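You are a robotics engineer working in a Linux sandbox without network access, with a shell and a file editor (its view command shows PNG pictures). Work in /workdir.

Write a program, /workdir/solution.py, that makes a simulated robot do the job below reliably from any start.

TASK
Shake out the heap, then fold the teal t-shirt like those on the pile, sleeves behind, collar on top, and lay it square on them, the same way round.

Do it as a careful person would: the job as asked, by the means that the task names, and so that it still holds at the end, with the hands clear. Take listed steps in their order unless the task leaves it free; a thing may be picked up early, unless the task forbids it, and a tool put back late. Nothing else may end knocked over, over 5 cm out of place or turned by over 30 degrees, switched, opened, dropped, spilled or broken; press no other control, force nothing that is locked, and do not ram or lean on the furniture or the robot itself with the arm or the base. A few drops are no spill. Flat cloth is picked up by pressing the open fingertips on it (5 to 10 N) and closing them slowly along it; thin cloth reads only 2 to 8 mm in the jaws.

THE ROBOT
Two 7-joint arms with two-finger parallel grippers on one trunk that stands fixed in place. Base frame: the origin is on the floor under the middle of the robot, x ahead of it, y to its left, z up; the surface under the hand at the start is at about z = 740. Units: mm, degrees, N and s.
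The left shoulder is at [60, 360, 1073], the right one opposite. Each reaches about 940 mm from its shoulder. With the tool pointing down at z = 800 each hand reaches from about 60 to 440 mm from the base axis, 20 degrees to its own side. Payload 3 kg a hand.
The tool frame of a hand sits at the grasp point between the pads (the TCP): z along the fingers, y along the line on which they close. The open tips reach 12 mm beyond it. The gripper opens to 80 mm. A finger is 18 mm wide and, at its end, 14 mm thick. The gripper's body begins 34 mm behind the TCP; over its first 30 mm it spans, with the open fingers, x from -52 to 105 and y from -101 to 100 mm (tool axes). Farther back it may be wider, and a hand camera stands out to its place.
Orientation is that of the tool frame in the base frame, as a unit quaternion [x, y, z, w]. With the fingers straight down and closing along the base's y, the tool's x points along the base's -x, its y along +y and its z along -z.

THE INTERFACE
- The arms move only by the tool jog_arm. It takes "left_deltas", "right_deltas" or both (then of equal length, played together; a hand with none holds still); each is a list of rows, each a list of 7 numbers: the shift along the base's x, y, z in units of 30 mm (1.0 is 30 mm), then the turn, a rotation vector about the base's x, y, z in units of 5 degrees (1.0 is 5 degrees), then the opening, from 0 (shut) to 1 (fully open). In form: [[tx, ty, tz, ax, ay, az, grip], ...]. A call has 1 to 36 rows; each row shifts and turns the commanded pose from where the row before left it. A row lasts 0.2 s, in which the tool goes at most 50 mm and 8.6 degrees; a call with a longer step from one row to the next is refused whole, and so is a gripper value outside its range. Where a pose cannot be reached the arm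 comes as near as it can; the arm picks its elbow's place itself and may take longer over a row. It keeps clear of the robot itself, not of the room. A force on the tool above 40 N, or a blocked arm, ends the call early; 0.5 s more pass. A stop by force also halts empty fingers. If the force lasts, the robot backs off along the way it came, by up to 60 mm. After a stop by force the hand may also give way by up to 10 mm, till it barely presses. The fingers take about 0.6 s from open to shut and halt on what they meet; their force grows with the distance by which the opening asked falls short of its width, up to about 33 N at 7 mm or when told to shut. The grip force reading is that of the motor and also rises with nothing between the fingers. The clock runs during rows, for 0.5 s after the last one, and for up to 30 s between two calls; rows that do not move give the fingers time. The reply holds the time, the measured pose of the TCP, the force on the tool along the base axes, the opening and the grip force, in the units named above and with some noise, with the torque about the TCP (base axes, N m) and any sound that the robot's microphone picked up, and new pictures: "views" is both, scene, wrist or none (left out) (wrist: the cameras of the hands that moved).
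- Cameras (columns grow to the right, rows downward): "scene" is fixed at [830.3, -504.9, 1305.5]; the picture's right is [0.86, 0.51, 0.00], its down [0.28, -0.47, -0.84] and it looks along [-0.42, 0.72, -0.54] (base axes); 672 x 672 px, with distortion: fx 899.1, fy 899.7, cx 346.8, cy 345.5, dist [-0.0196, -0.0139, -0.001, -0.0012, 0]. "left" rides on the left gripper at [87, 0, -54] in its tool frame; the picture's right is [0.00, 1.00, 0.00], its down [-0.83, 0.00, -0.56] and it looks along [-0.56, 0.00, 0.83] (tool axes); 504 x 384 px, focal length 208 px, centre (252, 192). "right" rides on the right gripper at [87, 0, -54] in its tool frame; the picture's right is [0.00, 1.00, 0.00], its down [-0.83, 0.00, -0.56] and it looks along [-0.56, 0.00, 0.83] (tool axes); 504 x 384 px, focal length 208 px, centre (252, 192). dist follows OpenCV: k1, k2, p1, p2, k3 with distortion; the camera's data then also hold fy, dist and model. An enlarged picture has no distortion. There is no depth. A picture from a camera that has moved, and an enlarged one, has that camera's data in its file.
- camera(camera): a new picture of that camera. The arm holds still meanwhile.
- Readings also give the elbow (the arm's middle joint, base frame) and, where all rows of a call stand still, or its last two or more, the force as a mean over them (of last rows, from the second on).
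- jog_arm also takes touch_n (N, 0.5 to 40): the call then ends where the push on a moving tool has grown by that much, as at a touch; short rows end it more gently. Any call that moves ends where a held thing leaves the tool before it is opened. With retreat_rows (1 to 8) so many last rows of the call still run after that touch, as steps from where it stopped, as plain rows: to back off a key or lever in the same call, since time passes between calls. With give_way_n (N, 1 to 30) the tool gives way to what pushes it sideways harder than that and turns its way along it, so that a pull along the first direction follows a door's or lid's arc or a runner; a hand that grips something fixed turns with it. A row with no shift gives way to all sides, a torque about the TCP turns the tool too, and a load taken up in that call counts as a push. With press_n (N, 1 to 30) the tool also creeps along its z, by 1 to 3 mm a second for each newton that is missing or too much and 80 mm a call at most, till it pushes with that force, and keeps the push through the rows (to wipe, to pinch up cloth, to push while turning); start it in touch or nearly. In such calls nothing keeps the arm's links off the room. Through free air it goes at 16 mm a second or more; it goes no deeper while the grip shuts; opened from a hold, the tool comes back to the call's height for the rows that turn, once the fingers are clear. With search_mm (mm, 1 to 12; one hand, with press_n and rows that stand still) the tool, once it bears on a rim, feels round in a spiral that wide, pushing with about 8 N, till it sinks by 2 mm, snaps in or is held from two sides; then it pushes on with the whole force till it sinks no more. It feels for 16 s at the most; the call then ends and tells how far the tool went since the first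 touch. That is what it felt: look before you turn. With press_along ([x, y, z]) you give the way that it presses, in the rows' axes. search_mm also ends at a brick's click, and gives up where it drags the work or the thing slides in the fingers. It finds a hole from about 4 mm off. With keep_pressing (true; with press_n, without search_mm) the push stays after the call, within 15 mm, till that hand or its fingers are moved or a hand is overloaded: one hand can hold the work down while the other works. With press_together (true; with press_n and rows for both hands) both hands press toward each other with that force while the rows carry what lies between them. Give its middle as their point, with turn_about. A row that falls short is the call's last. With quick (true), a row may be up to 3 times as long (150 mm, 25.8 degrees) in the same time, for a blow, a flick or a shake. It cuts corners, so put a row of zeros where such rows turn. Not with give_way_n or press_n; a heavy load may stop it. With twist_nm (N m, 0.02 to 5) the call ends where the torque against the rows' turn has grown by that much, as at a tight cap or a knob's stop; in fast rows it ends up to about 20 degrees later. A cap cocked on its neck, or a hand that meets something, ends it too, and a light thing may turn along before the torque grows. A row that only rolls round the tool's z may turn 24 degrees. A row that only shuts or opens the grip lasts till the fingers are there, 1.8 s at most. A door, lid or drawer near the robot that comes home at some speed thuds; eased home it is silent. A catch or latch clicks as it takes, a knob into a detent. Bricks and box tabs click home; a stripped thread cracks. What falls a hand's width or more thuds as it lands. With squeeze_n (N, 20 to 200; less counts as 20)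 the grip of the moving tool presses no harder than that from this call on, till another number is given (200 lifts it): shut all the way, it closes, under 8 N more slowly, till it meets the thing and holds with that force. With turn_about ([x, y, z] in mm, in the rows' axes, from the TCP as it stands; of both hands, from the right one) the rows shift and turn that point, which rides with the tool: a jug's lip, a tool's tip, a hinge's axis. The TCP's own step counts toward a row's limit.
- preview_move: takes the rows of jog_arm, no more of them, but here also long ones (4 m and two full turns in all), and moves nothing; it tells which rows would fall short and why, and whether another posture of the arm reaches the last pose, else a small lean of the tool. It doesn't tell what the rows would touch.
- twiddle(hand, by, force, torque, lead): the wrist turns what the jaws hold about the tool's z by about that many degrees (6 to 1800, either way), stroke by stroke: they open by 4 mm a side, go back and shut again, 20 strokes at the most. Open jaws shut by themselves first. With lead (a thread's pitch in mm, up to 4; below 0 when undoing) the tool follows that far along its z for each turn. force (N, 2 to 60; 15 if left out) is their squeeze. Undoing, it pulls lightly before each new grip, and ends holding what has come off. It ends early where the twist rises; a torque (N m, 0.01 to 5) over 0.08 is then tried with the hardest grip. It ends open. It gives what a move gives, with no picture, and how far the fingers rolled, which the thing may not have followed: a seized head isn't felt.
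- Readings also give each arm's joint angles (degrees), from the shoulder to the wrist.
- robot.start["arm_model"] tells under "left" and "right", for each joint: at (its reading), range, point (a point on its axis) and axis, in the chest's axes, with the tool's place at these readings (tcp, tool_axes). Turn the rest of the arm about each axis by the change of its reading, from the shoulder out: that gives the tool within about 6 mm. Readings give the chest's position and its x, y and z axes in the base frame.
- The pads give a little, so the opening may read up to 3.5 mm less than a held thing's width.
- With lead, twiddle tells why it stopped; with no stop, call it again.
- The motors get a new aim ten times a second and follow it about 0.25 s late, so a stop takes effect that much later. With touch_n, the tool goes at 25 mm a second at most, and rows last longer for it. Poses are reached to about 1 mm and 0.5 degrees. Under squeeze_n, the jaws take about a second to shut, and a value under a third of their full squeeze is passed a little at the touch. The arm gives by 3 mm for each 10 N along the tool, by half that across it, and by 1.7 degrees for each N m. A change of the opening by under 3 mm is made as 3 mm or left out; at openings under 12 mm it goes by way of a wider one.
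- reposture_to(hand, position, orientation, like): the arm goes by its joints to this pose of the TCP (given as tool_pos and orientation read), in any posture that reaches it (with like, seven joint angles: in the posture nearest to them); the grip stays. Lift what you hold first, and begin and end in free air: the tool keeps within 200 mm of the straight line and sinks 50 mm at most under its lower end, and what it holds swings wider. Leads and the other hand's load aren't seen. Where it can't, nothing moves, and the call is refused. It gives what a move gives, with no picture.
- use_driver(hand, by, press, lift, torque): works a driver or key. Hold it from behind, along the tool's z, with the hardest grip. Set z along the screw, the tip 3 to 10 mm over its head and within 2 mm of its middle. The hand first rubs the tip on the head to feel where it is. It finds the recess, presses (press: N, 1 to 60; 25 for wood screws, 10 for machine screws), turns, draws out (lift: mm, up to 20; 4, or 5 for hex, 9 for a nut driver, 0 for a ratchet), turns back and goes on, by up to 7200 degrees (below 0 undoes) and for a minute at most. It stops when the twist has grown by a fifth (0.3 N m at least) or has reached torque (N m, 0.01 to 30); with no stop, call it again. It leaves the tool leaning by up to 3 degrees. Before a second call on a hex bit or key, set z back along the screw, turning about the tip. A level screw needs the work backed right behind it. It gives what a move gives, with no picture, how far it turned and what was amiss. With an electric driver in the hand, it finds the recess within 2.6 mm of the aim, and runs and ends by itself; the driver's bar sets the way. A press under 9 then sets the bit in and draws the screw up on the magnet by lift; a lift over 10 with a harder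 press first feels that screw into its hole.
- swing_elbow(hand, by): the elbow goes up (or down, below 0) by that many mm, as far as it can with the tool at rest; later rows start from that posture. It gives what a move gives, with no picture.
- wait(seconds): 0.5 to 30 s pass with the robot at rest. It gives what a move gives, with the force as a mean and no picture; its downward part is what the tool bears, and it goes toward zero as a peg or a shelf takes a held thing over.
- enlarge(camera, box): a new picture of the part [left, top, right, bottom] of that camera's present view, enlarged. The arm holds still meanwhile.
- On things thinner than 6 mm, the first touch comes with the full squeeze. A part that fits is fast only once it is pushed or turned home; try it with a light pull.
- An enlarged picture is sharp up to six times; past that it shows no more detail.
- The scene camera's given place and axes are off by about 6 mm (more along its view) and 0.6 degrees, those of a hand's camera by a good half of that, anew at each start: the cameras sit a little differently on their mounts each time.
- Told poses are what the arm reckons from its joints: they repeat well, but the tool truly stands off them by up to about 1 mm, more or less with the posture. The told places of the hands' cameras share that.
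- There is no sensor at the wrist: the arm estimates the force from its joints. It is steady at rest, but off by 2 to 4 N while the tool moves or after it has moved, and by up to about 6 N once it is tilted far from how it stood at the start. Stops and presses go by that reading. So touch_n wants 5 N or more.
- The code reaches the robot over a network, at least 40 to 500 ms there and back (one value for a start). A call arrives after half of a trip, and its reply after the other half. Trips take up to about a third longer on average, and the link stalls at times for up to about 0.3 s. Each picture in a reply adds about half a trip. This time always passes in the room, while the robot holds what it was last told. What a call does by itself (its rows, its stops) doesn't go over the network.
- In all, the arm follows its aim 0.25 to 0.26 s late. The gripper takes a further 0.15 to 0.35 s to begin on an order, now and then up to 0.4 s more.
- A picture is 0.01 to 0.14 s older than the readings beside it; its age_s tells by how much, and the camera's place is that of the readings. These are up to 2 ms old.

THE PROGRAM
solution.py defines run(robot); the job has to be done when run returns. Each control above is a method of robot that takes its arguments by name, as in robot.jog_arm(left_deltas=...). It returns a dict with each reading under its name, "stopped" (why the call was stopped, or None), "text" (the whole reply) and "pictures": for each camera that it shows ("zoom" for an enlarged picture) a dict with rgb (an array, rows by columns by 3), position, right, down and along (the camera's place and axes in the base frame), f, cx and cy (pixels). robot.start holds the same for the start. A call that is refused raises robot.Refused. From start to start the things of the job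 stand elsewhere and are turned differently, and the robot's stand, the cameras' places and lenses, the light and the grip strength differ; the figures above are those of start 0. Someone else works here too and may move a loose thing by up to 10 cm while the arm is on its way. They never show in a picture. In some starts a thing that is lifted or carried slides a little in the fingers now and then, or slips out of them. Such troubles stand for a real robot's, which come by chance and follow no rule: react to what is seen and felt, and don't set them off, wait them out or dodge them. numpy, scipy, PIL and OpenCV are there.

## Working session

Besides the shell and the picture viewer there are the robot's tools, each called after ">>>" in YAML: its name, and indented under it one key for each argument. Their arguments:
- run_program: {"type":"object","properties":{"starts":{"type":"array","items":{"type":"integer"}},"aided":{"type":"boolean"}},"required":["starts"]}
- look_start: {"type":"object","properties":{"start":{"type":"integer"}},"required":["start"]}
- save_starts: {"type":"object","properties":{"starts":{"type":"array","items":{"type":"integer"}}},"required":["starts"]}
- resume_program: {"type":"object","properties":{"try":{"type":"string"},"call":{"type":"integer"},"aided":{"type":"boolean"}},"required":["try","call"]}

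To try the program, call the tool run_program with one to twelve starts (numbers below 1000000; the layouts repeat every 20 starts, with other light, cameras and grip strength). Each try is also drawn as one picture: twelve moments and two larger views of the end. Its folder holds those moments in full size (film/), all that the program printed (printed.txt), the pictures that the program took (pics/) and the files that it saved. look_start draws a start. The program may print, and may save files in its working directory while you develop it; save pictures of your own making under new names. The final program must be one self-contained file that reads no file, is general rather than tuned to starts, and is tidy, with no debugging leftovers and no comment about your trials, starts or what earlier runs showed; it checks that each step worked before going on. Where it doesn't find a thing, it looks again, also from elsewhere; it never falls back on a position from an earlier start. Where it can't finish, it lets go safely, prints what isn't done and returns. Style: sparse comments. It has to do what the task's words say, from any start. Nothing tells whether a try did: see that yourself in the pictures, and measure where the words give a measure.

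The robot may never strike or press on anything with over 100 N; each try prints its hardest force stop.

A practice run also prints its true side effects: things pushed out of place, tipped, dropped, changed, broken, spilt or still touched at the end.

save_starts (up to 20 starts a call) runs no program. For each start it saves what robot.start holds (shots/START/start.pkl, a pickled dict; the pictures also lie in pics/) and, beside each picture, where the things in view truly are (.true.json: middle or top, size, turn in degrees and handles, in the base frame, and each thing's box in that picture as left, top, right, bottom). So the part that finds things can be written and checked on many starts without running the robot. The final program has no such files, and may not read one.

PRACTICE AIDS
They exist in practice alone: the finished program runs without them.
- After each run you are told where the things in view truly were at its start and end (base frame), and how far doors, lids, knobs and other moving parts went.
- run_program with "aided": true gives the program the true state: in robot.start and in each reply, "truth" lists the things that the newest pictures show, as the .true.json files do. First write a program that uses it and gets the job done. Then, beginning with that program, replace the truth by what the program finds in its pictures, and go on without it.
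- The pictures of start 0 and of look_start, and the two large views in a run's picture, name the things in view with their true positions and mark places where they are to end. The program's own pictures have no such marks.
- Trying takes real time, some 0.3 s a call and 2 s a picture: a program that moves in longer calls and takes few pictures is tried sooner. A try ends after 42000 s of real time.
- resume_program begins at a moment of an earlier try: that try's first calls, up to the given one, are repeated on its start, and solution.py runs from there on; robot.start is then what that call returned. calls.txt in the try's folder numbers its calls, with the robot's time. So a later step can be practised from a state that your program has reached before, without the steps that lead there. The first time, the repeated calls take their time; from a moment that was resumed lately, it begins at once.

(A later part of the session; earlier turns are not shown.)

```bash
cd /workdir; cat > solution.py <<'EOF'
import os, sys, time, pickle
import numpy as np
from scipy.spatial.transform import Rotation as Rot

DOWN = Rot.from_quat([0, 1, 0, 0])
def ori(yaw=0, pitch=0):
    return Rot.from_euler('z', yaw, degrees=True) * Rot.from_euler('y', pitch, degrees=True) * DOWN

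class Bot:
    def __init__(s, robot):
        s.r = robot; s.last = robot.start
        s.pos = {h: np.array(robot.start[h + '_tool_pos'], float) for h in ('left', 'right')}
        s.rot = {h: Rot.from_quat(robot.start[h + '_orientation']) for h in ('left', 'right')}
        s.grip = {h: 1.0 for h in ('left', 'right')}
    def rows(s, h, p, R, n):
        d = (np.array(p, float) - s.pos[h]) / n / 30
        w = np.degrees((R * s.rot[h].inv()).as_rotvec()) / n / 5
        return [[*map(float, d), *map(float, w), s.grip[h]]] * n
    def move(s, step=45, **t):
        kw = {k: t.pop(k) for k in list(t) if k not in ('left', 'right')}
        n = 1
        for h, (p, R) in t.items():
            n = max(n, int(np.ceil(np.linalg.norm(np.array(p) - s.pos[h]) / step)), int(np.ceil(np.degrees((R * s.rot[h].inv()).magnitude()) / 8)))
        t0 = time.time()
        r = s.r.jog_arm(**{h + '_deltas': s.rows(h, p, R, n) for h, (p, R) in t.items()}, **kw)
        for h, (p, R) in t.items():
            s.pos[h] = np.array(r[h + '_tool_pos'], float); s.rot[h] = Rot.from_quat(r[h + '_orientation'])
        s.last = r
        print('MOVE', n, 'rows', round(time.time() - t0, 1), 's real'); print(r['text'])
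        return r

def run(robot):
    print(os.getcwd(), os.path.exists('/workdir/shots'), os.listdir('.'), os.cpu_count())
    b = Bot(robot)
    print(robot.start.get('truth'))
    r = b.move(right=([450, -300, 1250], ori(0, 30)), left=([450, 150, 1250], ori(0, 30)), views='both')
    print(r.get('truth'))
    t0 = time.time()
    r = robot.enlarge(camera='right', box=[0, 0, 504, 384]); print(time.time() - t0, r['text'], {k: (v if k != 'rgb' else v.shape) for k, v in r['pictures']['zoom'].items()})
    r = b.move(right=([400, -520, 1030], ori(0, 30)), views='wrist')
    r = robot.enlarge(camera='right', box=[126, 40, 378, 292]); print(r['text'], {k: (v if k != 'rgb' else v.shape) for k, v in r['pictures']['zoom'].items()})
    r = b.move(right=([430, -160, 1030], ori(0, 30)), left=([450, 250, 1250], ori(0, 30)), views='wrist')
    r = robot.enlarge(camera='right', box=[126, 40, 378, 292])
    r = robot.preview_move(left_deltas=[[0, -700 / 30, -480 / 30, 0, -6, 0, 1]]); print(r['text'])
EOF
```

```text
(no output)
```

>>> run_program:
  starts: [0]
  aided: true

```text
start 0: the program ran to its end; ended at 9 s after 7 calls; force stops 0; side effects: none; picture: runs/003_start0/film.png
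truly, at the start (base frame, mm): teal t-shirt middle [487.0, -159.0, 772.0], its own corners (two of the hem, then the upper outer ends) [[566.0, -155.0, 741.0], [494.0, -163.0, 741.0], [438.0, -61.0, 741.0], [542.0, -236.0, 741.0]], the middle of its top edge [403.0, -137.0, 745.0], 20% lying open
truly, at the end (base frame, mm): teal t-shirt middle [487.0, -159.0, 772.0], its own corners (two of the hem, then the upper outer ends) [[566.0, -155.0, 741.0], [494.0, -163.0, 741.0], [438.0, -61.0, 741.0], [542.0, -236.0, 741.0]], the middle of its top edge [403.0, -137.0, 745.0], 20% lying open
], 'lies_open': 0.2, 'neck': [403.0, -137.0, 745.0]}]
0.4248805046081543 1.00 times; it has an f, cx and cy of its own {'position': array([ 400.6, -298.9, 1339.6]), 'right': array([ 0.0034,  1.    , -0.002 ]), 'down': array([ 0.9972, -0.0032,  0.0744]), 'along': array([ 0.0743, -0.0022, -0.9973]), 'f': 207.5, 'cx': 252.0, 'cy': 192.0, 'age_s': 0.048, 'rgb': (384, 504, 3)}
MOVE 8 rows 2.5 s real
time: 4.9
left_tool_pos: [449.5, 149.8, 1249.7]
left_orientation: [0.001, 0.966, -0.001, -0.26]
left_ft_force: [-1.1, -0.3, -0.2]
left_ft_torque: [0.01, -0.07, 0.01]
left_grip_width: 80.2
left_grip_force: 0.1
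left_joint angles: [13.4, -1.7, 8.5, 92.5, 12.5, 116.9, 24.7]
left_elbow: [127.1, 330.8, 1391.0]
right_tool_pos: [400.5, -519.3, 1031.0]
right_orientation: [-0.002, 0.965, -0.002, -0.261]
right_ft_force: [0.9, 0.7, 2.6]
right_ft_torque: [-0.2, 0.0, 0.03]
right_grip_width: 80.2
right_grip_force: 0.0
right_joint angles: [-3.6, -9.6, -15.6, 133.1, -12.0, 85.4, -14.5]
right_elbow: [84.0, -383.9, 1398.0]
right joints allow a turn about the tool's z of: [130.0, -250.0]
chest position: [-0.1, -0.2, 1072.9]
chest axes: [[1.0, 0.0, 0.0], [0.0, 1.0, 0.0001], [0.0, -0.0001, 1.0]]
1.52 times; it has an f, cx and cy of its own {'position': array([ 351.9, -518.9, 1120.4]), 'right': array([-0.0054,  1.    , -0.0033]), 'down': array([0.9977, 0.0057, 0.0672]), 'along': array([ 0.0672, -0.0029, -0.9977]), 'f': 316.2, 'cx': 252.0, 'cy': 231.6, 'age_s': 0.045, 'rgb': (384, 504, 3)}
MOVE 9 rows 2.7 s real
time: 8.3
left_tool_pos: [451.4, 249.5, 1249.6]
left_orientation: [0.0, 0.965, 0.002, -0.261]
left_ft_force: [-2.0, -0.7, 0.5]
left_ft_torque: [0.3, -0.19, 0.2]
left_grip_width: 80.2
left_grip_force: 0.0
left_joint angles: [8.7, -6.5, 3.2, 97.5, 6.9, 118.6, 13.4]
left_elbow: [104.9, 349.0, 1395.9]
right_tool_pos: [430.4, -162.5, 1029.6]
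right_orientation: [0.001, 0.965, 0.002, -0.261]
right_ft_force: [1.0, -0.6, 2.8]
right_ft_torque: [-0.26, 0.21, -0.08]
right_grip_width: 80.2
right_grip_force: 0.0
right_joint angles: [15.6, -2.3, 7.0, 125.6, 11.7, 85.0, 18.7]
right_elbow: [124.1, -332.0, 1391.8]
left joints allow a turn about the tool's z of: [220.0, -100.0]
right joints allow a turn about the tool's z of: [100.0, -220.0]
chest position: [-0.1, 0.0, 1072.9]
chest axes: [[1.0, 0.0, 0.0], [0.0, 1.0, 0.0], [0.0, 0.0, 1.0]]
left hand would fall short: row 1 (row 1: the arm would meet the other arm; short by 532.0 mm and 19.0 degrees; no clear posture reaches the last pose from here)
```

```bash
cd /workdir; ls -R runs/003_start0; head -c 3000 runs/003_start0/printed.txt; cat runs/003_start0/calls.txt | cut -c1-200
```

```text
runs/003_start0:
calls.txt
film
film.png
pics
printed.txt
solution.py

runs/003_start0/film:
00_0s.png
01_0s.png
02_2s.png
03_2s.png
04_2s.png
05_2s.png
06_8s.png
07_8s.png
08_8s.png
09_8s.png
10_9s.png
11_9s.png

runs/003_start0/pics:
000_left.json
000_left.png
000_right.json
000_right.png
000_scene.json
000_scene.png
001_left.json
001_left.png
001_right.json
001_right.png
001_scene.json
001_scene.png
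002_zoom.json
002_zoom.png
003_right.json
003_right.png
004_zoom.json
004_zoom.png
005_left.json
005_left.png
005_right.json
005_right.png
007_zoom.json
007_zoom.png
/workdir/runs/003_start0 True ['.link', 'solution.py', 'printed.txt', 'pics'] 2
[{'name': 'teal t-shirt', 'centre': [487.0, -159.0, 772.0], 'corners': [[388.0, -115.0, 742.0], [558.0, -259.0, 744.0], [588.0, -210.0, 744.0], [439.0, -42.0, 748.0]], 'top_z': 851.0, 'own_corners': [[566.0, -155.0, 741.0], [494.0, -163.0, 741.0], [438.0, -61.0, 741.0], [542.0, -236.0, 741.0]], 'lies_open': 0.2, 'neck': [403.0, -137.0, 745.0]}]
MOVE 5 rows 2.2 s real
time: 1.6
left_tool_pos: [449.3, 149.7, 1249.6]
left_orientation: [0.002, 0.967, 0.0, -0.256]
left_ft_force: [-3.0, -0.8, -0.6]
left_ft_torque: [0.04, -0.14, 0.14]
left_grip_width: 80.2
left_grip_force: 0.1
left_joint angles: [13.5, -2.0, 8.6, 92.7, 12.2, 116.6, 24.6]
left_elbow: [125.9, 331.1, 1392.0]
right_tool_pos: [449.7, -299.4, 1250.3]
right_orientation: [0.002, 0.967, 0.001, -0.256]
right_ft_force: [-1.0, 0.8, 3.2]
right_ft_torque: [-0.33, -0.13, -0.08]
right_grip_width: 80.2
right_grip_force: 0.0
right_joint angles: [7.9, -8.7, -1.2, 99.8, 3.8, 118.4, 8.0]
right_elbow: [94.1, -356.9, 1398.0]
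left joints allow a turn about the tool's z of: [230.0, -90.0]
right joints allow a turn about the tool's z of: [110.0, -220.0]
chest position: [-0.0, 0.0, 1072.9]
chest axes: [[1.0, 0.0, -0.0001], [0.0, 1.0, -0.0001], [0.0001, 0.0001, 1.0]]
[{'name': 'teal t-shirt', 'centre': [487.0, -159.0, 772.0], 'corners': [[388.0, -115.0, 742.0], [558.0, -259.0, 744.0], [588.0, -210.0, 744.0], [439.0, -42.0, 748.0]], 'top_z': 851.0, 'own_corners': [[566.0, -155.0, 741.0], [494.0, -163.0, 741.0], [438.0, -61.0, 741.0], [542.0, -236.0, 741.0]], 'lies_open': 0.2, 'neck': [403.0, -137.0, 745.0]}]
0.4248805046081543 1.00 times; it has an f, cx and cy of its own {'position': array([ 400.6, -298.9, 1339.6]), 'right': array([ 0.0034,  1.    , -0.002 ]), 'down': array([ 0.9972, -0.0032,  0.0744]), 'along': array([ 0.0743, -0.0022, -0.9973]), 'f': 207.5, 'cx': 252.0, 'cy': 192.0, 'age_s': 0.048, 'rgb': (384, 504, 3)}
MOVE 8 rows 2.5 s real
time: 4.9
left_tool_pos: [449.5, 149.8, 1249.7]
left_orientation: [0.001, 0.966, -0.001, -0.26]
left_ft_force: [-1.1, -0.3, -0.2]
left_ft_torque: [0.01, -0.07, 0.01]
left_grip_width: 80.2
left_grip_force: 0.1
left_joint angles: [13.4, -1.7, 8.5, 92.5, 12.5, 116.9, 24.7]
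left_elbow: [127.1, 330.8, 1391.0]
right_tool_pos: [400.5, -519.3, 1031.0]
right_orientation: [-0.002, 0.965, -0.002, -0.261]
right_ft_force: [0.9, 0.7, 2.6]
right_ft_torque: [-0.2, 0.0, 0.03]
right_grip_width: 80.2
right_grip_force: 0.0
right_joint angles: [-3.6, -9.6, -15.6, 133.1, -12.0, 85.4, -14.5]
right_elbow: [84.0, -383.9, 1398.0]
right joints allow a turn about the tool's z of: [130.0, -250.0]
chest position: [-0.1, -0.2, 1072.9]
chest axes: [[1.0, 0.0, 0.0], [0.0, 1.0, 0.0001], [0.0, -0.0001, 1.0]]
1.52 times; it has an f, cx and cy of its own {'position': array([ 351.9, -518.9, 1120.4]), 'right': array([-0.0054,  1.    , -0.0033]), 'down': array([0.9977, 0.0057, 0.0672]), 'along': array([ 0.0672, -0.0029, -0.9977]), 'f1 1.6 s jog_arm
2 1.9 s enlarge
3 4.9 s jog_arm
4 5.1 s enlarge
5 8.3 s jog_arm
6 8.6 s enlarge
7 8.7 s preview_move
```

View /workdir/runs/003_start0/film.png

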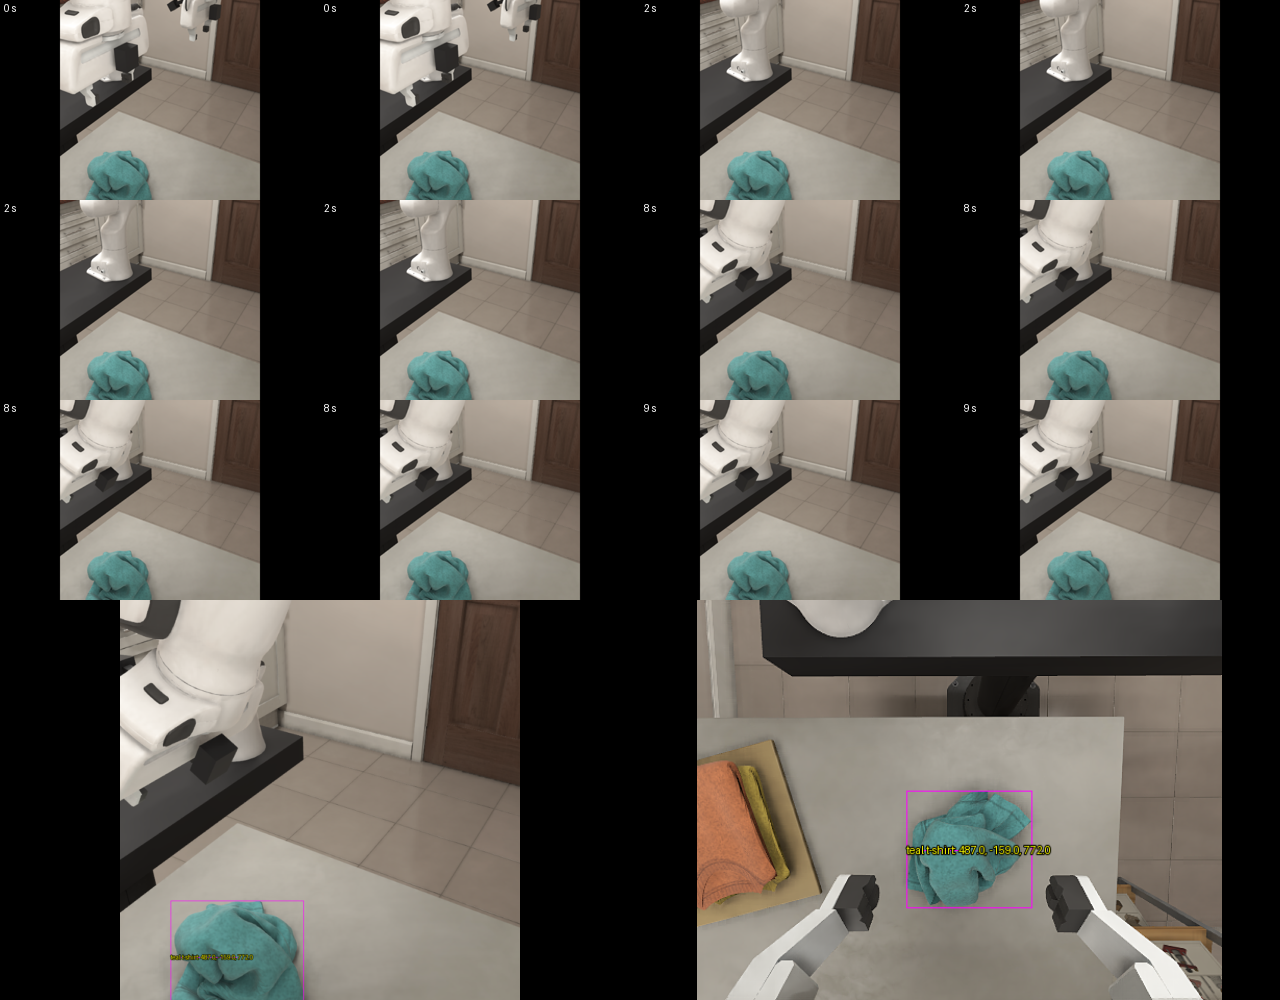

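```bash
cd /workdir; cat > mont.py <<'EOF'
import sys, cv2, numpy as np, os
def mont(files, out, cols=3, w=504, h=None):
    ims=[]
    for f in files:
        im=cv2.imread(f) if isinstance(f,str) else f
        if h is None: h=int(w*384/504)
        s=min(w/im.shape[1],h/im.shape[0])
        im=cv2.resize(im,None,fx=s,fy=s,interpolation=cv2.INTER_AREA if s<1 else cv2.INTER_CUBIC)
        c=np.zeros((h,w,3),np.uint8); c[:min(h,im.shape[0]),:min(w,im.shape[1])]=im[:h,:w]
        if isinstance(f,str): cv2.putText(c,os.path.basename(f)[:-4],(4,16),0,0.55,(0,0,255),2)
        ims.append(c)
    while len(ims)%cols: ims.append(np.zeros_like(ims[0]))
    cv2.imwrite(out,np.vstack([np.hstack(ims[i:i+cols]) for i in range(0,len(ims),cols)]))
if __name__=='__main__':
    cols=int(sys.argv[1]); w=sys.argv[2]
    h=None
    if 'x' in w: w,h=map(int,w.split('x'))
    mont(sys.argv[3:],'/workdir/pics/m.png',cols,int(w),h)
EOF
cd runs/003_start0/pics; python3 /workdir/mont.py 3 600 001_left.png 001_right.png 003_right.png 004_zoom.png 005_right.png 007_zoom.png
```

```text
(no output)
```

View /workdir/pics/m.png

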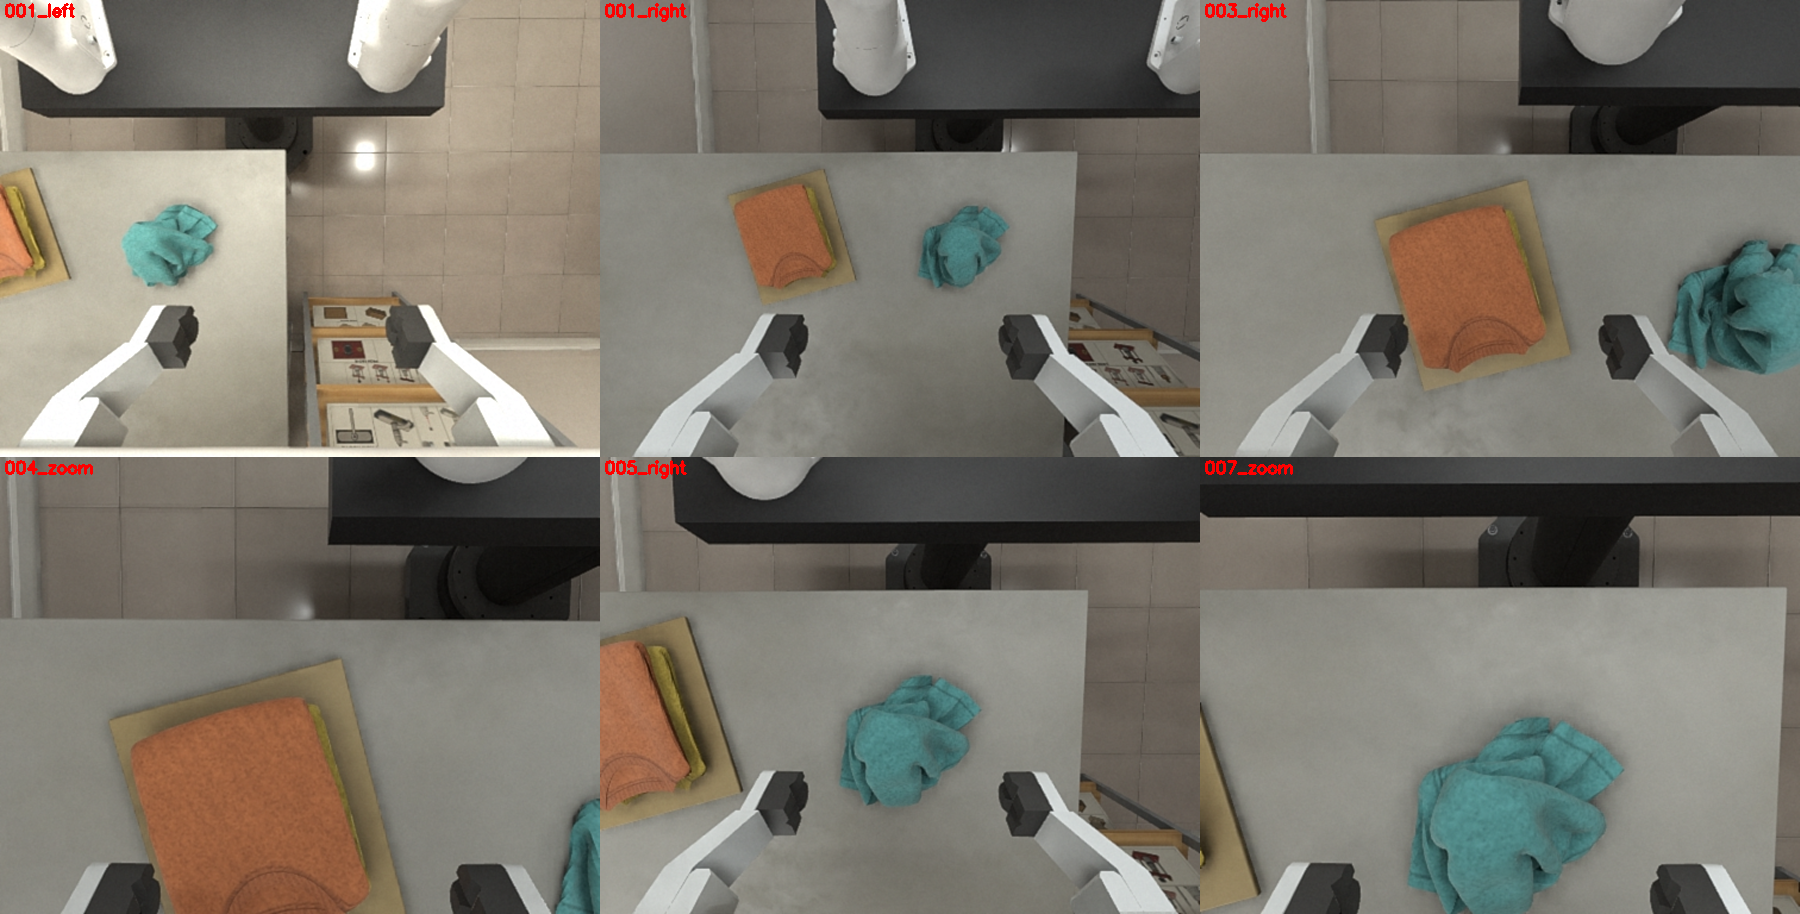

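```bash
cd /workdir; cat > kin.py <<'EOF'
import numpy as np, pickle
from scipy.spatial.transform import Rotation as Rot
from scipy.optimize import least_squares
S=pickle.load(open('/workdir/shots/0/start.pkl','rb'))
M=S['arm_model']; CH=np.array(S['chest position'])
DOWN = Rot.from_quat([0, 1, 0, 0])
def ori(yaw=0, pitch=0, roll=0):
    return Rot.from_euler('z', yaw, degrees=True) * Rot.from_euler('y', pitch, degrees=True) * Rot.from_euler('x', roll, degrees=True)* DOWN
def rod(a,t):
    K=np.array([[0,-a[2],a[1]],[a[2],0,-a[0]],[-a[1],a[0],0]])
    return np.eye(3)+np.sin(t)*K+(1-np.cos(t))*K@K
def fk(h,q,full=False):
    m=M[h]; R=np.eye(3); t=np.zeros(3); pts=[]; axs=[]
    for i in range(7):
        a=np.array(m['axis'][i]); a=a/np.linalg.norm(a); p=np.array(m['point'][i])
        pts.append(R@p+t+CH); axs.append(R@a)
        Ri=rod(a,np.radians(q[i]-m['at'][i])); t=t+R@(p-Ri@p); R=R@Ri
    P=R@np.array(m['tcp'])+t+CH; A=R@np.array(m['tool_axes']).T
    return (P,A,np.array(pts),np.array(axs)) if full else (P,A)
def ik(h,p,R,q0=None,it=200,margin=3):
    m=M[h]; rg=np.array(m['range']); q=np.array(m['at'] if q0 is None else q0,float); Rm=R.as_matrix()
    for k in range(it):
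        P,A,pts,axs=fk(h,q,True)
        e=np.r_[(p-P)/300,Rot.from_matrix(Rm@A.T).as_rotvec()]
        if np.linalg.norm(e)<1e-3: break
        J=np.vstack([np.cross(axs,P-pts).T/300,axs.T])
        free=np.ones(7)
        for _ in range(2):
            Jf=J*free
            dq=np.degrees(Jf.T@np.linalg.solve(Jf@Jf.T+0.003*np.eye(6),e))
            free=np.where(((q+dq<rg[:,0]+margin)&(q<=rg[:,0]+margin+.01))|((q+dq>rg[:,1]-margin)&(q>=rg[:,1]-margin-.01)),0,free)
        dq*=min(1,8/max(np.abs(dq).max(),1e-9))
        q=np.clip(q+dq,rg[:,0]+margin,rg[:,1]-margin)
    return q,np.linalg.norm(e[:3])*300,np.degrees(np.linalg.norm(e[3:]))
if __name__=='__main__':
    for h in ['left','right']:
      for z in [750,1000,1300,1400]:
        print(h,z)
        ys=range(-700,301,100)
        print('     '+' '.join(f'{y:5d}' for y in ys))
        for x in range(300,901,100):
            print(f'{x:4d} '+' '.join(('    .' if ik(h,np.array([x,y,z]),ori(),it=60)[1]>2 else '    X') for y in ys))
EOF
python3 kin.py; python3 -c "
import json,numpy as np
def bp(j,u,v,z=740):
    c=json.load(open(j)); d=np.array(c['along'])+np.array(c['right'])*(u-c['cx'])/c['f']+np.array(c['down'])*(v-c['cy'])/c['f']; p=np.array(c['position']); return p+d*(z-p[2])/d[2]
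k=504/600
print(bp('runs/003_start0/pics/001_right.json',478*k,152*k),bp('runs/003_start0/pics/001_left.json',286*k,150*k),bp('runs/003_start0/pics/001_left.json',288*k,440*k),bp('runs/003_start0/pics/001_right.json',0,152*k))
print(bp('start0/pics/000_left.json',215,292),bp('start0/pics/000_right.json',250,287),bp('start0/pics/000_right.json',0,290))
"
```

```text
left 750
      -700  -600  -500  -400  -300  -200  -100     0   100   200   300
 300     .     .     .     X     X     X     X     X     X     X     X
 400     .     .     .     .     X     X     X     X     X     X     X
 500     .     .     .     .     X     X     X     X     X     X     X
 600     .     .     .     .     .     X     X     X     X     X     X
 700     .     .     .     .     .     .     X     X     X     X     X
 800     .     .     .     .     .     .     .     .     X     X     X
 900     .     .     .     .     .     .     .     .     .     .     .
left 1000
      -700  -600  -500  -400  -300  -200  -100     0   100   200   300
 300     .     .     .     X     X     X     X     X     X     X     X
 400     .     .     .     .     X     X     X     X     X     X     X
 500     .     .     .     .     X     X     X     X     X     X     X
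 600     .     .     .     .     .     X     X     X     X     X     X
 700     .     .     .     .     .     .     X     X     X     X     X
 800     .     .     .     .     .     .     .     .     X     X     X
 900     .     .     .     .     .     .     .     .     .     .     .
left 1300
      -700  -600  -500  -400  -300  -200  -100     0   100   200   300
 300     .     .     .     .     .     X     X     X     X     X     X
 400     .     .     .     .     .     X     X     X     X     X     X
 500     .     .     .     .     .     .     X     X     X     X     X
 600     .     .     .     .     .     .     .     X     X     X     X
 700     .     .     .     .     .     .     .     .     .     X     X
 800     .     .     .     .     .     .     .     .     .     .     .
 900     .     .     .     .     .     .     .     .     .     .     .
left 1400
      -700  -600  -500  -400  -300  -200  -100     0   100   200   300
 300     .     .     .     .     .     .     X     X     X     X     X
 400     .     .     .     .     .     .     X     X     X     X     X
 500     .     .     .     .     .     .     .     X     X     X     X
 600     .     .     .     .     .     .     .     .     .     X     X
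 700     .     .     .     .     .     .     .     .     .     .     .
 800     .     .     .     .     .     .     .     .     .     .     .
 900     .     .     .     .     .     .     .     .     .     .     .
right 750
      -700  -600  -500  -400  -300  -200  -100     0   100   200   300
 300     X     X     X     X     X     X     X     X     X     X     X
 400     X     X     X     X     X     X     X     X     X     X     X
 500     X     X     X     X     X     X     X     X     X     X     X
 600     X     X     X     X     X     X     X     X     X     X     .
 700     X     X     X     X     X     X     X     X     X     .     .
 800     .     X     X     X     X     X     X     .     .     .     .
 900     .     .     .     .     .     .     .     .     .     .     .
right 1000
      -700  -600  -500  -400  -300  -200  -100     0   100   200   300
 300     X     X     X     X     X     X     X     X     X     X     X
 400     X     X     X     X     X     X     X     X     X     X     X
 500     X     X     X     X     X     X     X     X     X     X     X
 600     X     X     X     X     X     X     X     X     X     X     .
 700     X     X     X     X     X     X     X     X     X     .     .
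 800     .     X     X     X     X     X     X     .     .     .     .
 900     .     .     .     .     .     .     .     .     .     .     .
right 1300
      -700  -600  -500  -400  -300  -200  -100     0   100   200   300
 300     X     X     X     X     X     X     X     X     X     X     .
 400     X     X     X     X     X     X     X     X     X     X     .
 500     X     X     X     X     X     X     X     X     X     .     .
 600     X     X     X     X     X     X     X     X     .     .     .
 700     .     .     X     X     X     X     .     .     .     .     .
 800     .     .     .     .     .     .     .     .     .     .     .
 900     .     .     .     .     .     .     .     .     .     .     .
right 1400
      -700  -600  -500  -400  -300  -200  -100     0   100   200   300
 300     X     X     X     X     X     X     X     X     X     .     .
 400     X     X     X     X     X     X     X     X     X     .     .
 500     X     X     X     X     X     X     X     X     .     .     .
 600     .     .     X     X     X     X     .     .     .     .     .
 700     .     .     .     .     .     .     .     .     .     .     .
 800     .     .     .     .     .     .     .     .     .     .     .
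 900     .     .     .     .     .     .     .     .     .     .     .
[266.84270536 124.0212611  740.        ] [259.87555329 115.3275511  740.        ] [998.89393266 115.29033132 740.        ] [  261.94594426 -1011.35336214   740.        ]
[1065.46634141  110.46618687  740.        ] [1090.36034844 -201.19215424  740.        ] [ 1109.33752226 -1035.70689837   740.        ]
```

```bash
cd /workdir; cat > lib.py <<'EOF'
import os, sys, time, pickle
import numpy as np, cv2
from scipy.spatial.transform import Rotation as Rot

HANDS = ('left', 'right')
DOWN = Rot.from_quat([0, 1, 0, 0])
def ori(yaw=0, pitch=0, roll=0):
    return Rot.from_euler('z', yaw, degrees=True) * Rot.from_euler('y', pitch, degrees=True) * Rot.from_euler('x', roll, degrees=True) * DOWN
def V(*a): return np.array(a, float)

class Bot:
    def __init__(s, robot):
        s.r = robot; s.last = robot.start; s.n = 0
        s.pos, s.rot = {}, {}
        for h in HANDS: s.sync(h)
        s.grip = {h: (1.0 if robot.start[h + '_grip_width'] > 70 else 0.0 if robot.start[h + '_grip_width'] < 25 and robot.start[h + '_grip_force'] > 10 else robot.start[h + '_grip_width'] / 80) for h in HANDS}
    def sync(s, h):
        s.pos[h] = np.array(s.last[h + '_tool_pos'], float); s.rot[h] = Rot.from_quat(s.last[h + '_orientation'])
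    def report(s, r, tag, t0):
        out = f"[{tag}] t={r['time']:.1f} real={time.time()-t0:.1f}"
        for h in HANDS:
            out += f" | {h[0]} {np.round(r[h+'_tool_pos'],0).tolist()} F{r[h+'_ft_force']} w{r[h+'_grip_width']} g{r[h+'_grip_force']}"
        if r['stopped']: out += ' STOPPED ' + str(r['stopped'])
        extra = [l for l in r['text'].split('\n') if not any(l.startswith(k) for k in ('time', 'left_', 'right_', 'chest', 'left joints', 'right joints', 'truth'))]
        print(out, *extra)
        for t in r.get('truth') or []:
            if t['name'].startswith('teal') and r.get('pictures'): print('    T', {k: t[k] for k in t if k in ('centre','own_corners', 'neck', 'lies_open', 'top_z')})
        sys.stdout.flush()
    def path(s, legs, **kw):
        """legs: dicts with left/right = (pos, rot, grip), and n (rows) or step."""
        rows = {h: [] for h in HANDS if any(h in l for l in legs)}
        for l in legs:
            tg = {}
            n = l.get('n', 1)
            for h in rows:
                t = tuple(l.get(h, ())) + (None,) * 3
                p = s.pos[h] if t[0] is None else np.array(t[0], float)
                R = s.rot[h] if t[1] is None else t[1]
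                g = s.grip[h] if t[2] is None else t[2]
                tg[h] = p, R, g
                if 'n' not in l:
                    n = max(n, int(np.ceil(np.linalg.norm(p - s.pos[h]) / l.get('step', 45))), int(np.ceil(np.degrees((R * s.rot[h].inv()).magnitude()) / l.get('turn', 8))))
            for h, (p, R, g) in tg.items():
                d = (p - s.pos[h]) / n / 30
                w = np.degrees((R * s.rot[h].inv()).as_rotvec()) / n / 5
                for i in range(n):
                    rows[h].append([*map(float, d), *map(float, w), float(s.grip[h] + (g - s.grip[h]) * (i + 1) / n)])
                s.pos[h], s.rot[h], s.grip[h] = p, R, g
        total = len(next(iter(rows.values())))
        views = kw.pop('views', 'none'); tag = kw.pop('tag', '')
        for i in range(0, total, 36):
            t0 = time.time()
            r = s.last = s.r.jog_arm(**{h + '_deltas': rows[h][i:i + 36] for h in rows}, views=views if i + 36 >= total else 'none', **kw)
            s.report(r, tag, t0)
            if r['stopped']: break
        for h in rows:
            if r['stopped'] or 'press_n' in kw or np.linalg.norm(s.pos[h] - r[h + '_tool_pos']) > 8: s.sync(h)
        return r
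    def go(s, **kw):
        leg = {k: kw.pop(k) for k in ('left', 'right', 'n', 'step', 'turn') if k in kw}
        return s.path([leg], **kw)
    def cam(s, c):
        t0 = time.time(); r = s.r.camera(camera=c)
        for t in r.get('truth') or []:
            if t['name'].startswith('teal'): print('    T', {k: t[k] for k in t if k in ('centre','own_corners', 'neck', 'lies_open', 'top_z')})
        return r['pictures'][c]
    def wait(s, t):
        t0 = time.time(); r = s.last = s.r.wait(seconds=t); s.report(r, 'wait', t0); return r

def look(d, up=(0, 0, 1)):
    """Tool rotation whose camera looks along d, with the picture's down toward `up`."""
    d = V(*d) / np.linalg.norm(d); dn = V(*up) - d * (d @ V(*up)); dn /= np.linalg.norm(dn)
    A = np.column_stack([np.cross(dn, d), dn, d])
    B = np.column_stack([[0, 1, 0], [-0.8277, 0, -0.5612], [-0.5612, 0, 0.8277]])
    return Rot.from_matrix(A @ B.T)
CAM = V(87, 0, -54)
EOF
cat > solution.py <<'EOF'
import sys; sys.path.insert(0, '/workdir')
from lib import *
def run(robot):
    b = Bot(robot)
    R = look((0, -1, -0.35))
    b.go(right=([490, -160, 900], ori()), left=(V(480, 400, 1200) - R.apply(CAM), R), views='wrist')
    b.go(right=([490, -160, 800],), step=20, views='wrist')
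    b.go(right=(None, None, 0), n=4, views='wrist')
    b.go(right=([480, -130, 1050],), step=30, views='both')
    b.cam('left')
    b.go(right=([480, -130, 1350],), step=30, views='both')
    b.cam('left')
    b.path([dict(right=([480, -130, 1350 + z],), n=1) for z in (-100, 0, -100, 0, -100, 0)], quick=True, views='both')
    b.wait(1)
    b.cam('left')
    b.go(right=(None, ori(60)), views='both')
    b.cam('left')
EOF
```

```text
(no output)
```

>>> run_program:
  starts: [5]
  aided: true

```text
start 5: the program ran to its end; ended at 25 s after 12 calls; force stops 0; side effects: tee is still touched; picture: runs/004_start5/film.png
truly, at the start (base frame, mm): teal t-shirt middle [493.0, -141.0, 772.0], its own corners (two of the hem, then the upper outer ends) [[414.0, -145.0, 741.0], [486.0, -137.0, 741.0], [542.0, -239.0, 741.0], [438.0, -64.0, 741.0]], the middle of its top edge [577.0, -163.0, 745.0], 20% lying open; folded orange t-shirt middle [468.0, -445.0, 779.0], turned -95.0 degrees; folded yellow t-shirt middle [474.0, -440.0, 758.0], turned -97.0 degrees; beige laundry board middle [473.0, -441.0, 744.0], turned -96.0 degrees
truly, at the end (base frame, mm): teal t-shirt middle [474.0, -133.0, 1262.0], its own corners (two of the hem, then the upper outer ends) [[476.0, -172.0, 1199.0], [453.0, -135.0, 1251.0], [550.0, -120.0, 1206.0], [470.0, -208.0, 1096.0]], the middle of its top edge [519.0, -70.0, 1186.0], 12% lying open
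, 745.0]}
[] t=11.5 real=35.5 | l [481.0, 298.0, 1208.0] F[-1.9, -0.8, 1.3] w80.0 g0.0 | r [480.0, -130.0, 1051.0] F[1.2, -0.3, -1.6] w7.7 g23.6
    T {'centre': [473.0, -125.0, 969.0], 'top_z': 1079.0, 'own_corners': [[431.0, -147.0, 911.0], [469.0, -114.0, 957.0], [528.0, -185.0, 912.0], [382.0, -143.0, 809.0]], 'lies_open': 0.13, 'neck': [561.0, -134.0, 899.0]}
    T {'centre': [474.0, -125.0, 969.0], 'top_z': 1079.0, 'own_corners': [[429.0, -147.0, 912.0], [469.0, -114.0, 957.0], [527.0, -185.0, 911.0], [390.0, -146.0, 808.0]], 'lies_open': 0.13, 'neck': [562.0, -133.0, 899.0]}
[] t=15.1 real=33.1 | l [480.0, 298.0, 1208.0] F[-1.4, -0.4, 1.6] w80.0 g0.0 | r [479.0, -131.0, 1352.0] F[-0.6, 0.5, -0.2] w7.7 g23.4
    T {'centre': [473.0, -126.0, 1270.0], 'top_z': 1379.0, 'own_corners': [[432.0, -147.0, 1211.0], [468.0, -115.0, 1258.0], [525.0, -186.0, 1212.0], [388.0, -146.0, 1108.0]], 'lies_open': 0.13, 'neck': [561.0, -134.0, 1199.0]}
    T {'centre': [473.0, -126.0, 1269.0], 'top_z': 1379.0, 'own_corners': [[429.0, -147.0, 1211.0], [468.0, -115.0, 1257.0], [526.0, -186.0, 1212.0], [392.0, -146.0, 1107.0]], 'lies_open': 0.13, 'neck': [561.0, -134.0, 1199.0]}
[] t=18.8 real=36.1 | l [480.0, 298.0, 1209.0] F[-1.9, -1.0, 0.9] w80.0 g0.1 | r [480.0, -130.0, 1351.0] F[-0.5, -2.3, -0.3] w7.7 g23.5
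    T {'centre': [475.0, -126.0, 1264.0], 'top_z': 1378.0, 'own_corners': [[438.0, -147.0, 1200.0], [463.0, -110.0, 1253.0], [525.0, -183.0, 1207.0], [406.0, -161.0, 1099.0]], 'lies_open': 0.12, 'neck': [552.0, -131.0, 1188.0]}
[wait] t=21.0 real=23.3 | l [480.0, 298.0, 1209.0] F[-1.8, -1.0, 0.5] w80.0 g0.1 | r [480.0, -130.0, 1351.0] F[-0.5, -2.3, -0.2] w7.7 g23.5
    T {'centre': [474.0, -126.0, 1264.0], 'top_z': 1378.0, 'own_corners': [[438.0, -147.0, 1200.0], [463.0, -110.0, 1253.0], [524.0, -184.0, 1207.0], [406.0, -160.0, 1098.0]], 'lies_open': 0.12, 'neck': [551.0, -132.0, 1187.0]}
[] t=24.0 real=32.1 | l [480.0, 298.0, 1209.0] F[-2.1, -0.9, 0.5] w80.0 g0.1 | r [480.0, -130.0, 1350.0] F[-0.2, 0.2, 0.9] w7.4 g22.5
    T {'centre': [474.0, -132.0, 1262.0], 'top_z': 1377.0, 'own_corners': [[475.0, -171.0, 1198.0], [452.0, -135.0, 1251.0], [550.0, -123.0, 1206.0], [467.0, -205.0, 1095.0]], 'lies_open': 0.12, 'neck': [520.0, -72.0, 1186.0]}
    T {'centre': [474.0, -133.0, 1262.0], 'top_z': 1377.0, 'own_corners': [[475.0, -172.0, 1199.0], [452.0, -135.0, 1251.0], [549.0, -120.0, 1206.0], [469.0, -206.0, 1095.0]], 'lies_open': 0.12, 'neck': [517.0, -71.0, 1186.0]}
```

```bash
cd /workdir; which gcc cc g++ clang tcc rustc go as ld; pip list 2>/dev/null; lscpu | egrep 'Model name|Flags' | cut -c1-900; grep '^\[' runs/004_start5/printed.txt | cut -c1-200; cd runs/004_start5/pics; ls *.png; python3 /workdir/mont.py 3 600 003_right.png 005_left.png 007_left.png 010_left.png 012_left.png 011_right.png
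```

```text
[] t=3.1 real=3.0 | l [480.0, 298.0, 1208.0] F[-1.2, -1.7, 0.6] w80.0 g0.0 | r [490.0, -160.0, 901.0] F[1.1, -1.1, -0.3] w80.0 g0.1
[] t=5.3 real=8.6 | l [480.0, 298.0, 1208.0] F[-2.2, -1.1, 0.9] w80.0 g0.0 | r [489.0, -160.0, 801.0] F[-0.4, 1.1, -0.1] w80.0 g0.1
[] t=8.7 real=35.4 | l [480.0, 298.0, 1208.0] F[-1.9, -1.2, 0.9] w80.0 g0.1 | r [489.0, -160.0, 801.0] F[-0.2, 1.1, -0.6] w7.7 g23.4
[] t=11.5 real=35.5 | l [481.0, 298.0, 1208.0] F[-1.9, -0.8, 1.3] w80.0 g0.0 | r [480.0, -130.0, 1051.0] F[1.2, -0.3, -1.6] w7.7 g23.6
[] t=15.1 real=33.1 | l [480.0, 298.0, 1208.0] F[-1.4, -0.4, 1.6] w80.0 g0.0 | r [479.0, -131.0, 1352.0] F[-0.6, 0.5, -0.2] w7.7 g23.4
[] t=18.8 real=36.1 | l [480.0, 298.0, 1209.0] F[-1.9, -1.0, 0.9] w80.0 g0.1 | r [480.0, -130.0, 1351.0] F[-0.5, -2.3, -0.3] w7.7 g23.5
[wait] t=21.0 real=23.3 | l [480.0, 298.0, 1209.0] F[-1.8, -1.0, 0.5] w80.0 g0.1 | r [480.0, -130.0, 1351.0] F[-0.5, -2.3, -0.2] w7.7 g23.5
[] t=24.0 real=32.1 | l [480.0, 298.0, 1209.0] F[-2.1, -0.9, 0.5] w80.0 g0.1 | r [480.0, -130.0, 1350.0] F[-0.2, 0.2, 0.9] w7.4 g22.5
000_left.png
000_right.png
000_scene.png
001_left.png
001_right.png
002_right.png
004_right.png
005_right.png
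005_scene.png
006_left.png
007_right.png
007_scene.png
008_left.png
009_right.png
009_scene.png
011_left.png
012_right.png
012_scene.png
013_left.pngwhich: no gcc in (/usr/local/sbin:/usr/local/bin:/usr/sbin:/usr/bin:/sbin:/bin)
which: no cc in (/usr/local/sbin:/usr/local/bin:/usr/sbin:/usr/bin:/sbin:/bin)
which: no g++ in (/usr/local/sbin:/usr/local/bin:/usr/sbin:/usr/bin:/sbin:/bin)
which: no clang in (/usr/local/sbin:/usr/local/bin:/usr/sbin:/usr/bin:/sbin:/bin)
which: no tcc in (/usr/local/sbin:/usr/local/bin:/usr/sbin:/usr/bin:/sbin:/bin)
which: no rustc in (/usr/local/sbin:/usr/local/bin:/usr/sbin:/usr/bin:/sbin:/bin)
which: no go in (/usr/local/sbin:/usr/local/bin:/usr/sbin:/usr/bin:/sbin:/bin)
which: no as in (/usr/local/sbin:/usr/local/bin:/usr/sbin:/usr/bin:/sbin:/bin)
which: no ld in (/usr/local/sbin:/usr/local/bin:/usr/sbin:/usr/bin:/sbin:/bin)
bash: lscpu: command not found
[ WARN:0@0.011] global loadsave.cpp:275 findDecoder imread_('003_right.png'): can't open/read file: check file path/integrity
Traceback (most recent call last):
  File "/workdir/mont.py", line 18, in <module>
    mont(sys.argv[3:],'/workdir/pics/m.png',cols,int(w),h)
    ~~~~^^^^^^^^^^^^^^^^^^^^^^^^^^^^^^^^^^^^^^^^^^^^^^^^^^
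  File "/workdir/mont.py", line 7, in mont
    s=min(w/im.shape[1],h/im.shape[0])
            ^^^^^^^^
AttributeError: 'NoneType' object has no attribute 'shape'
```

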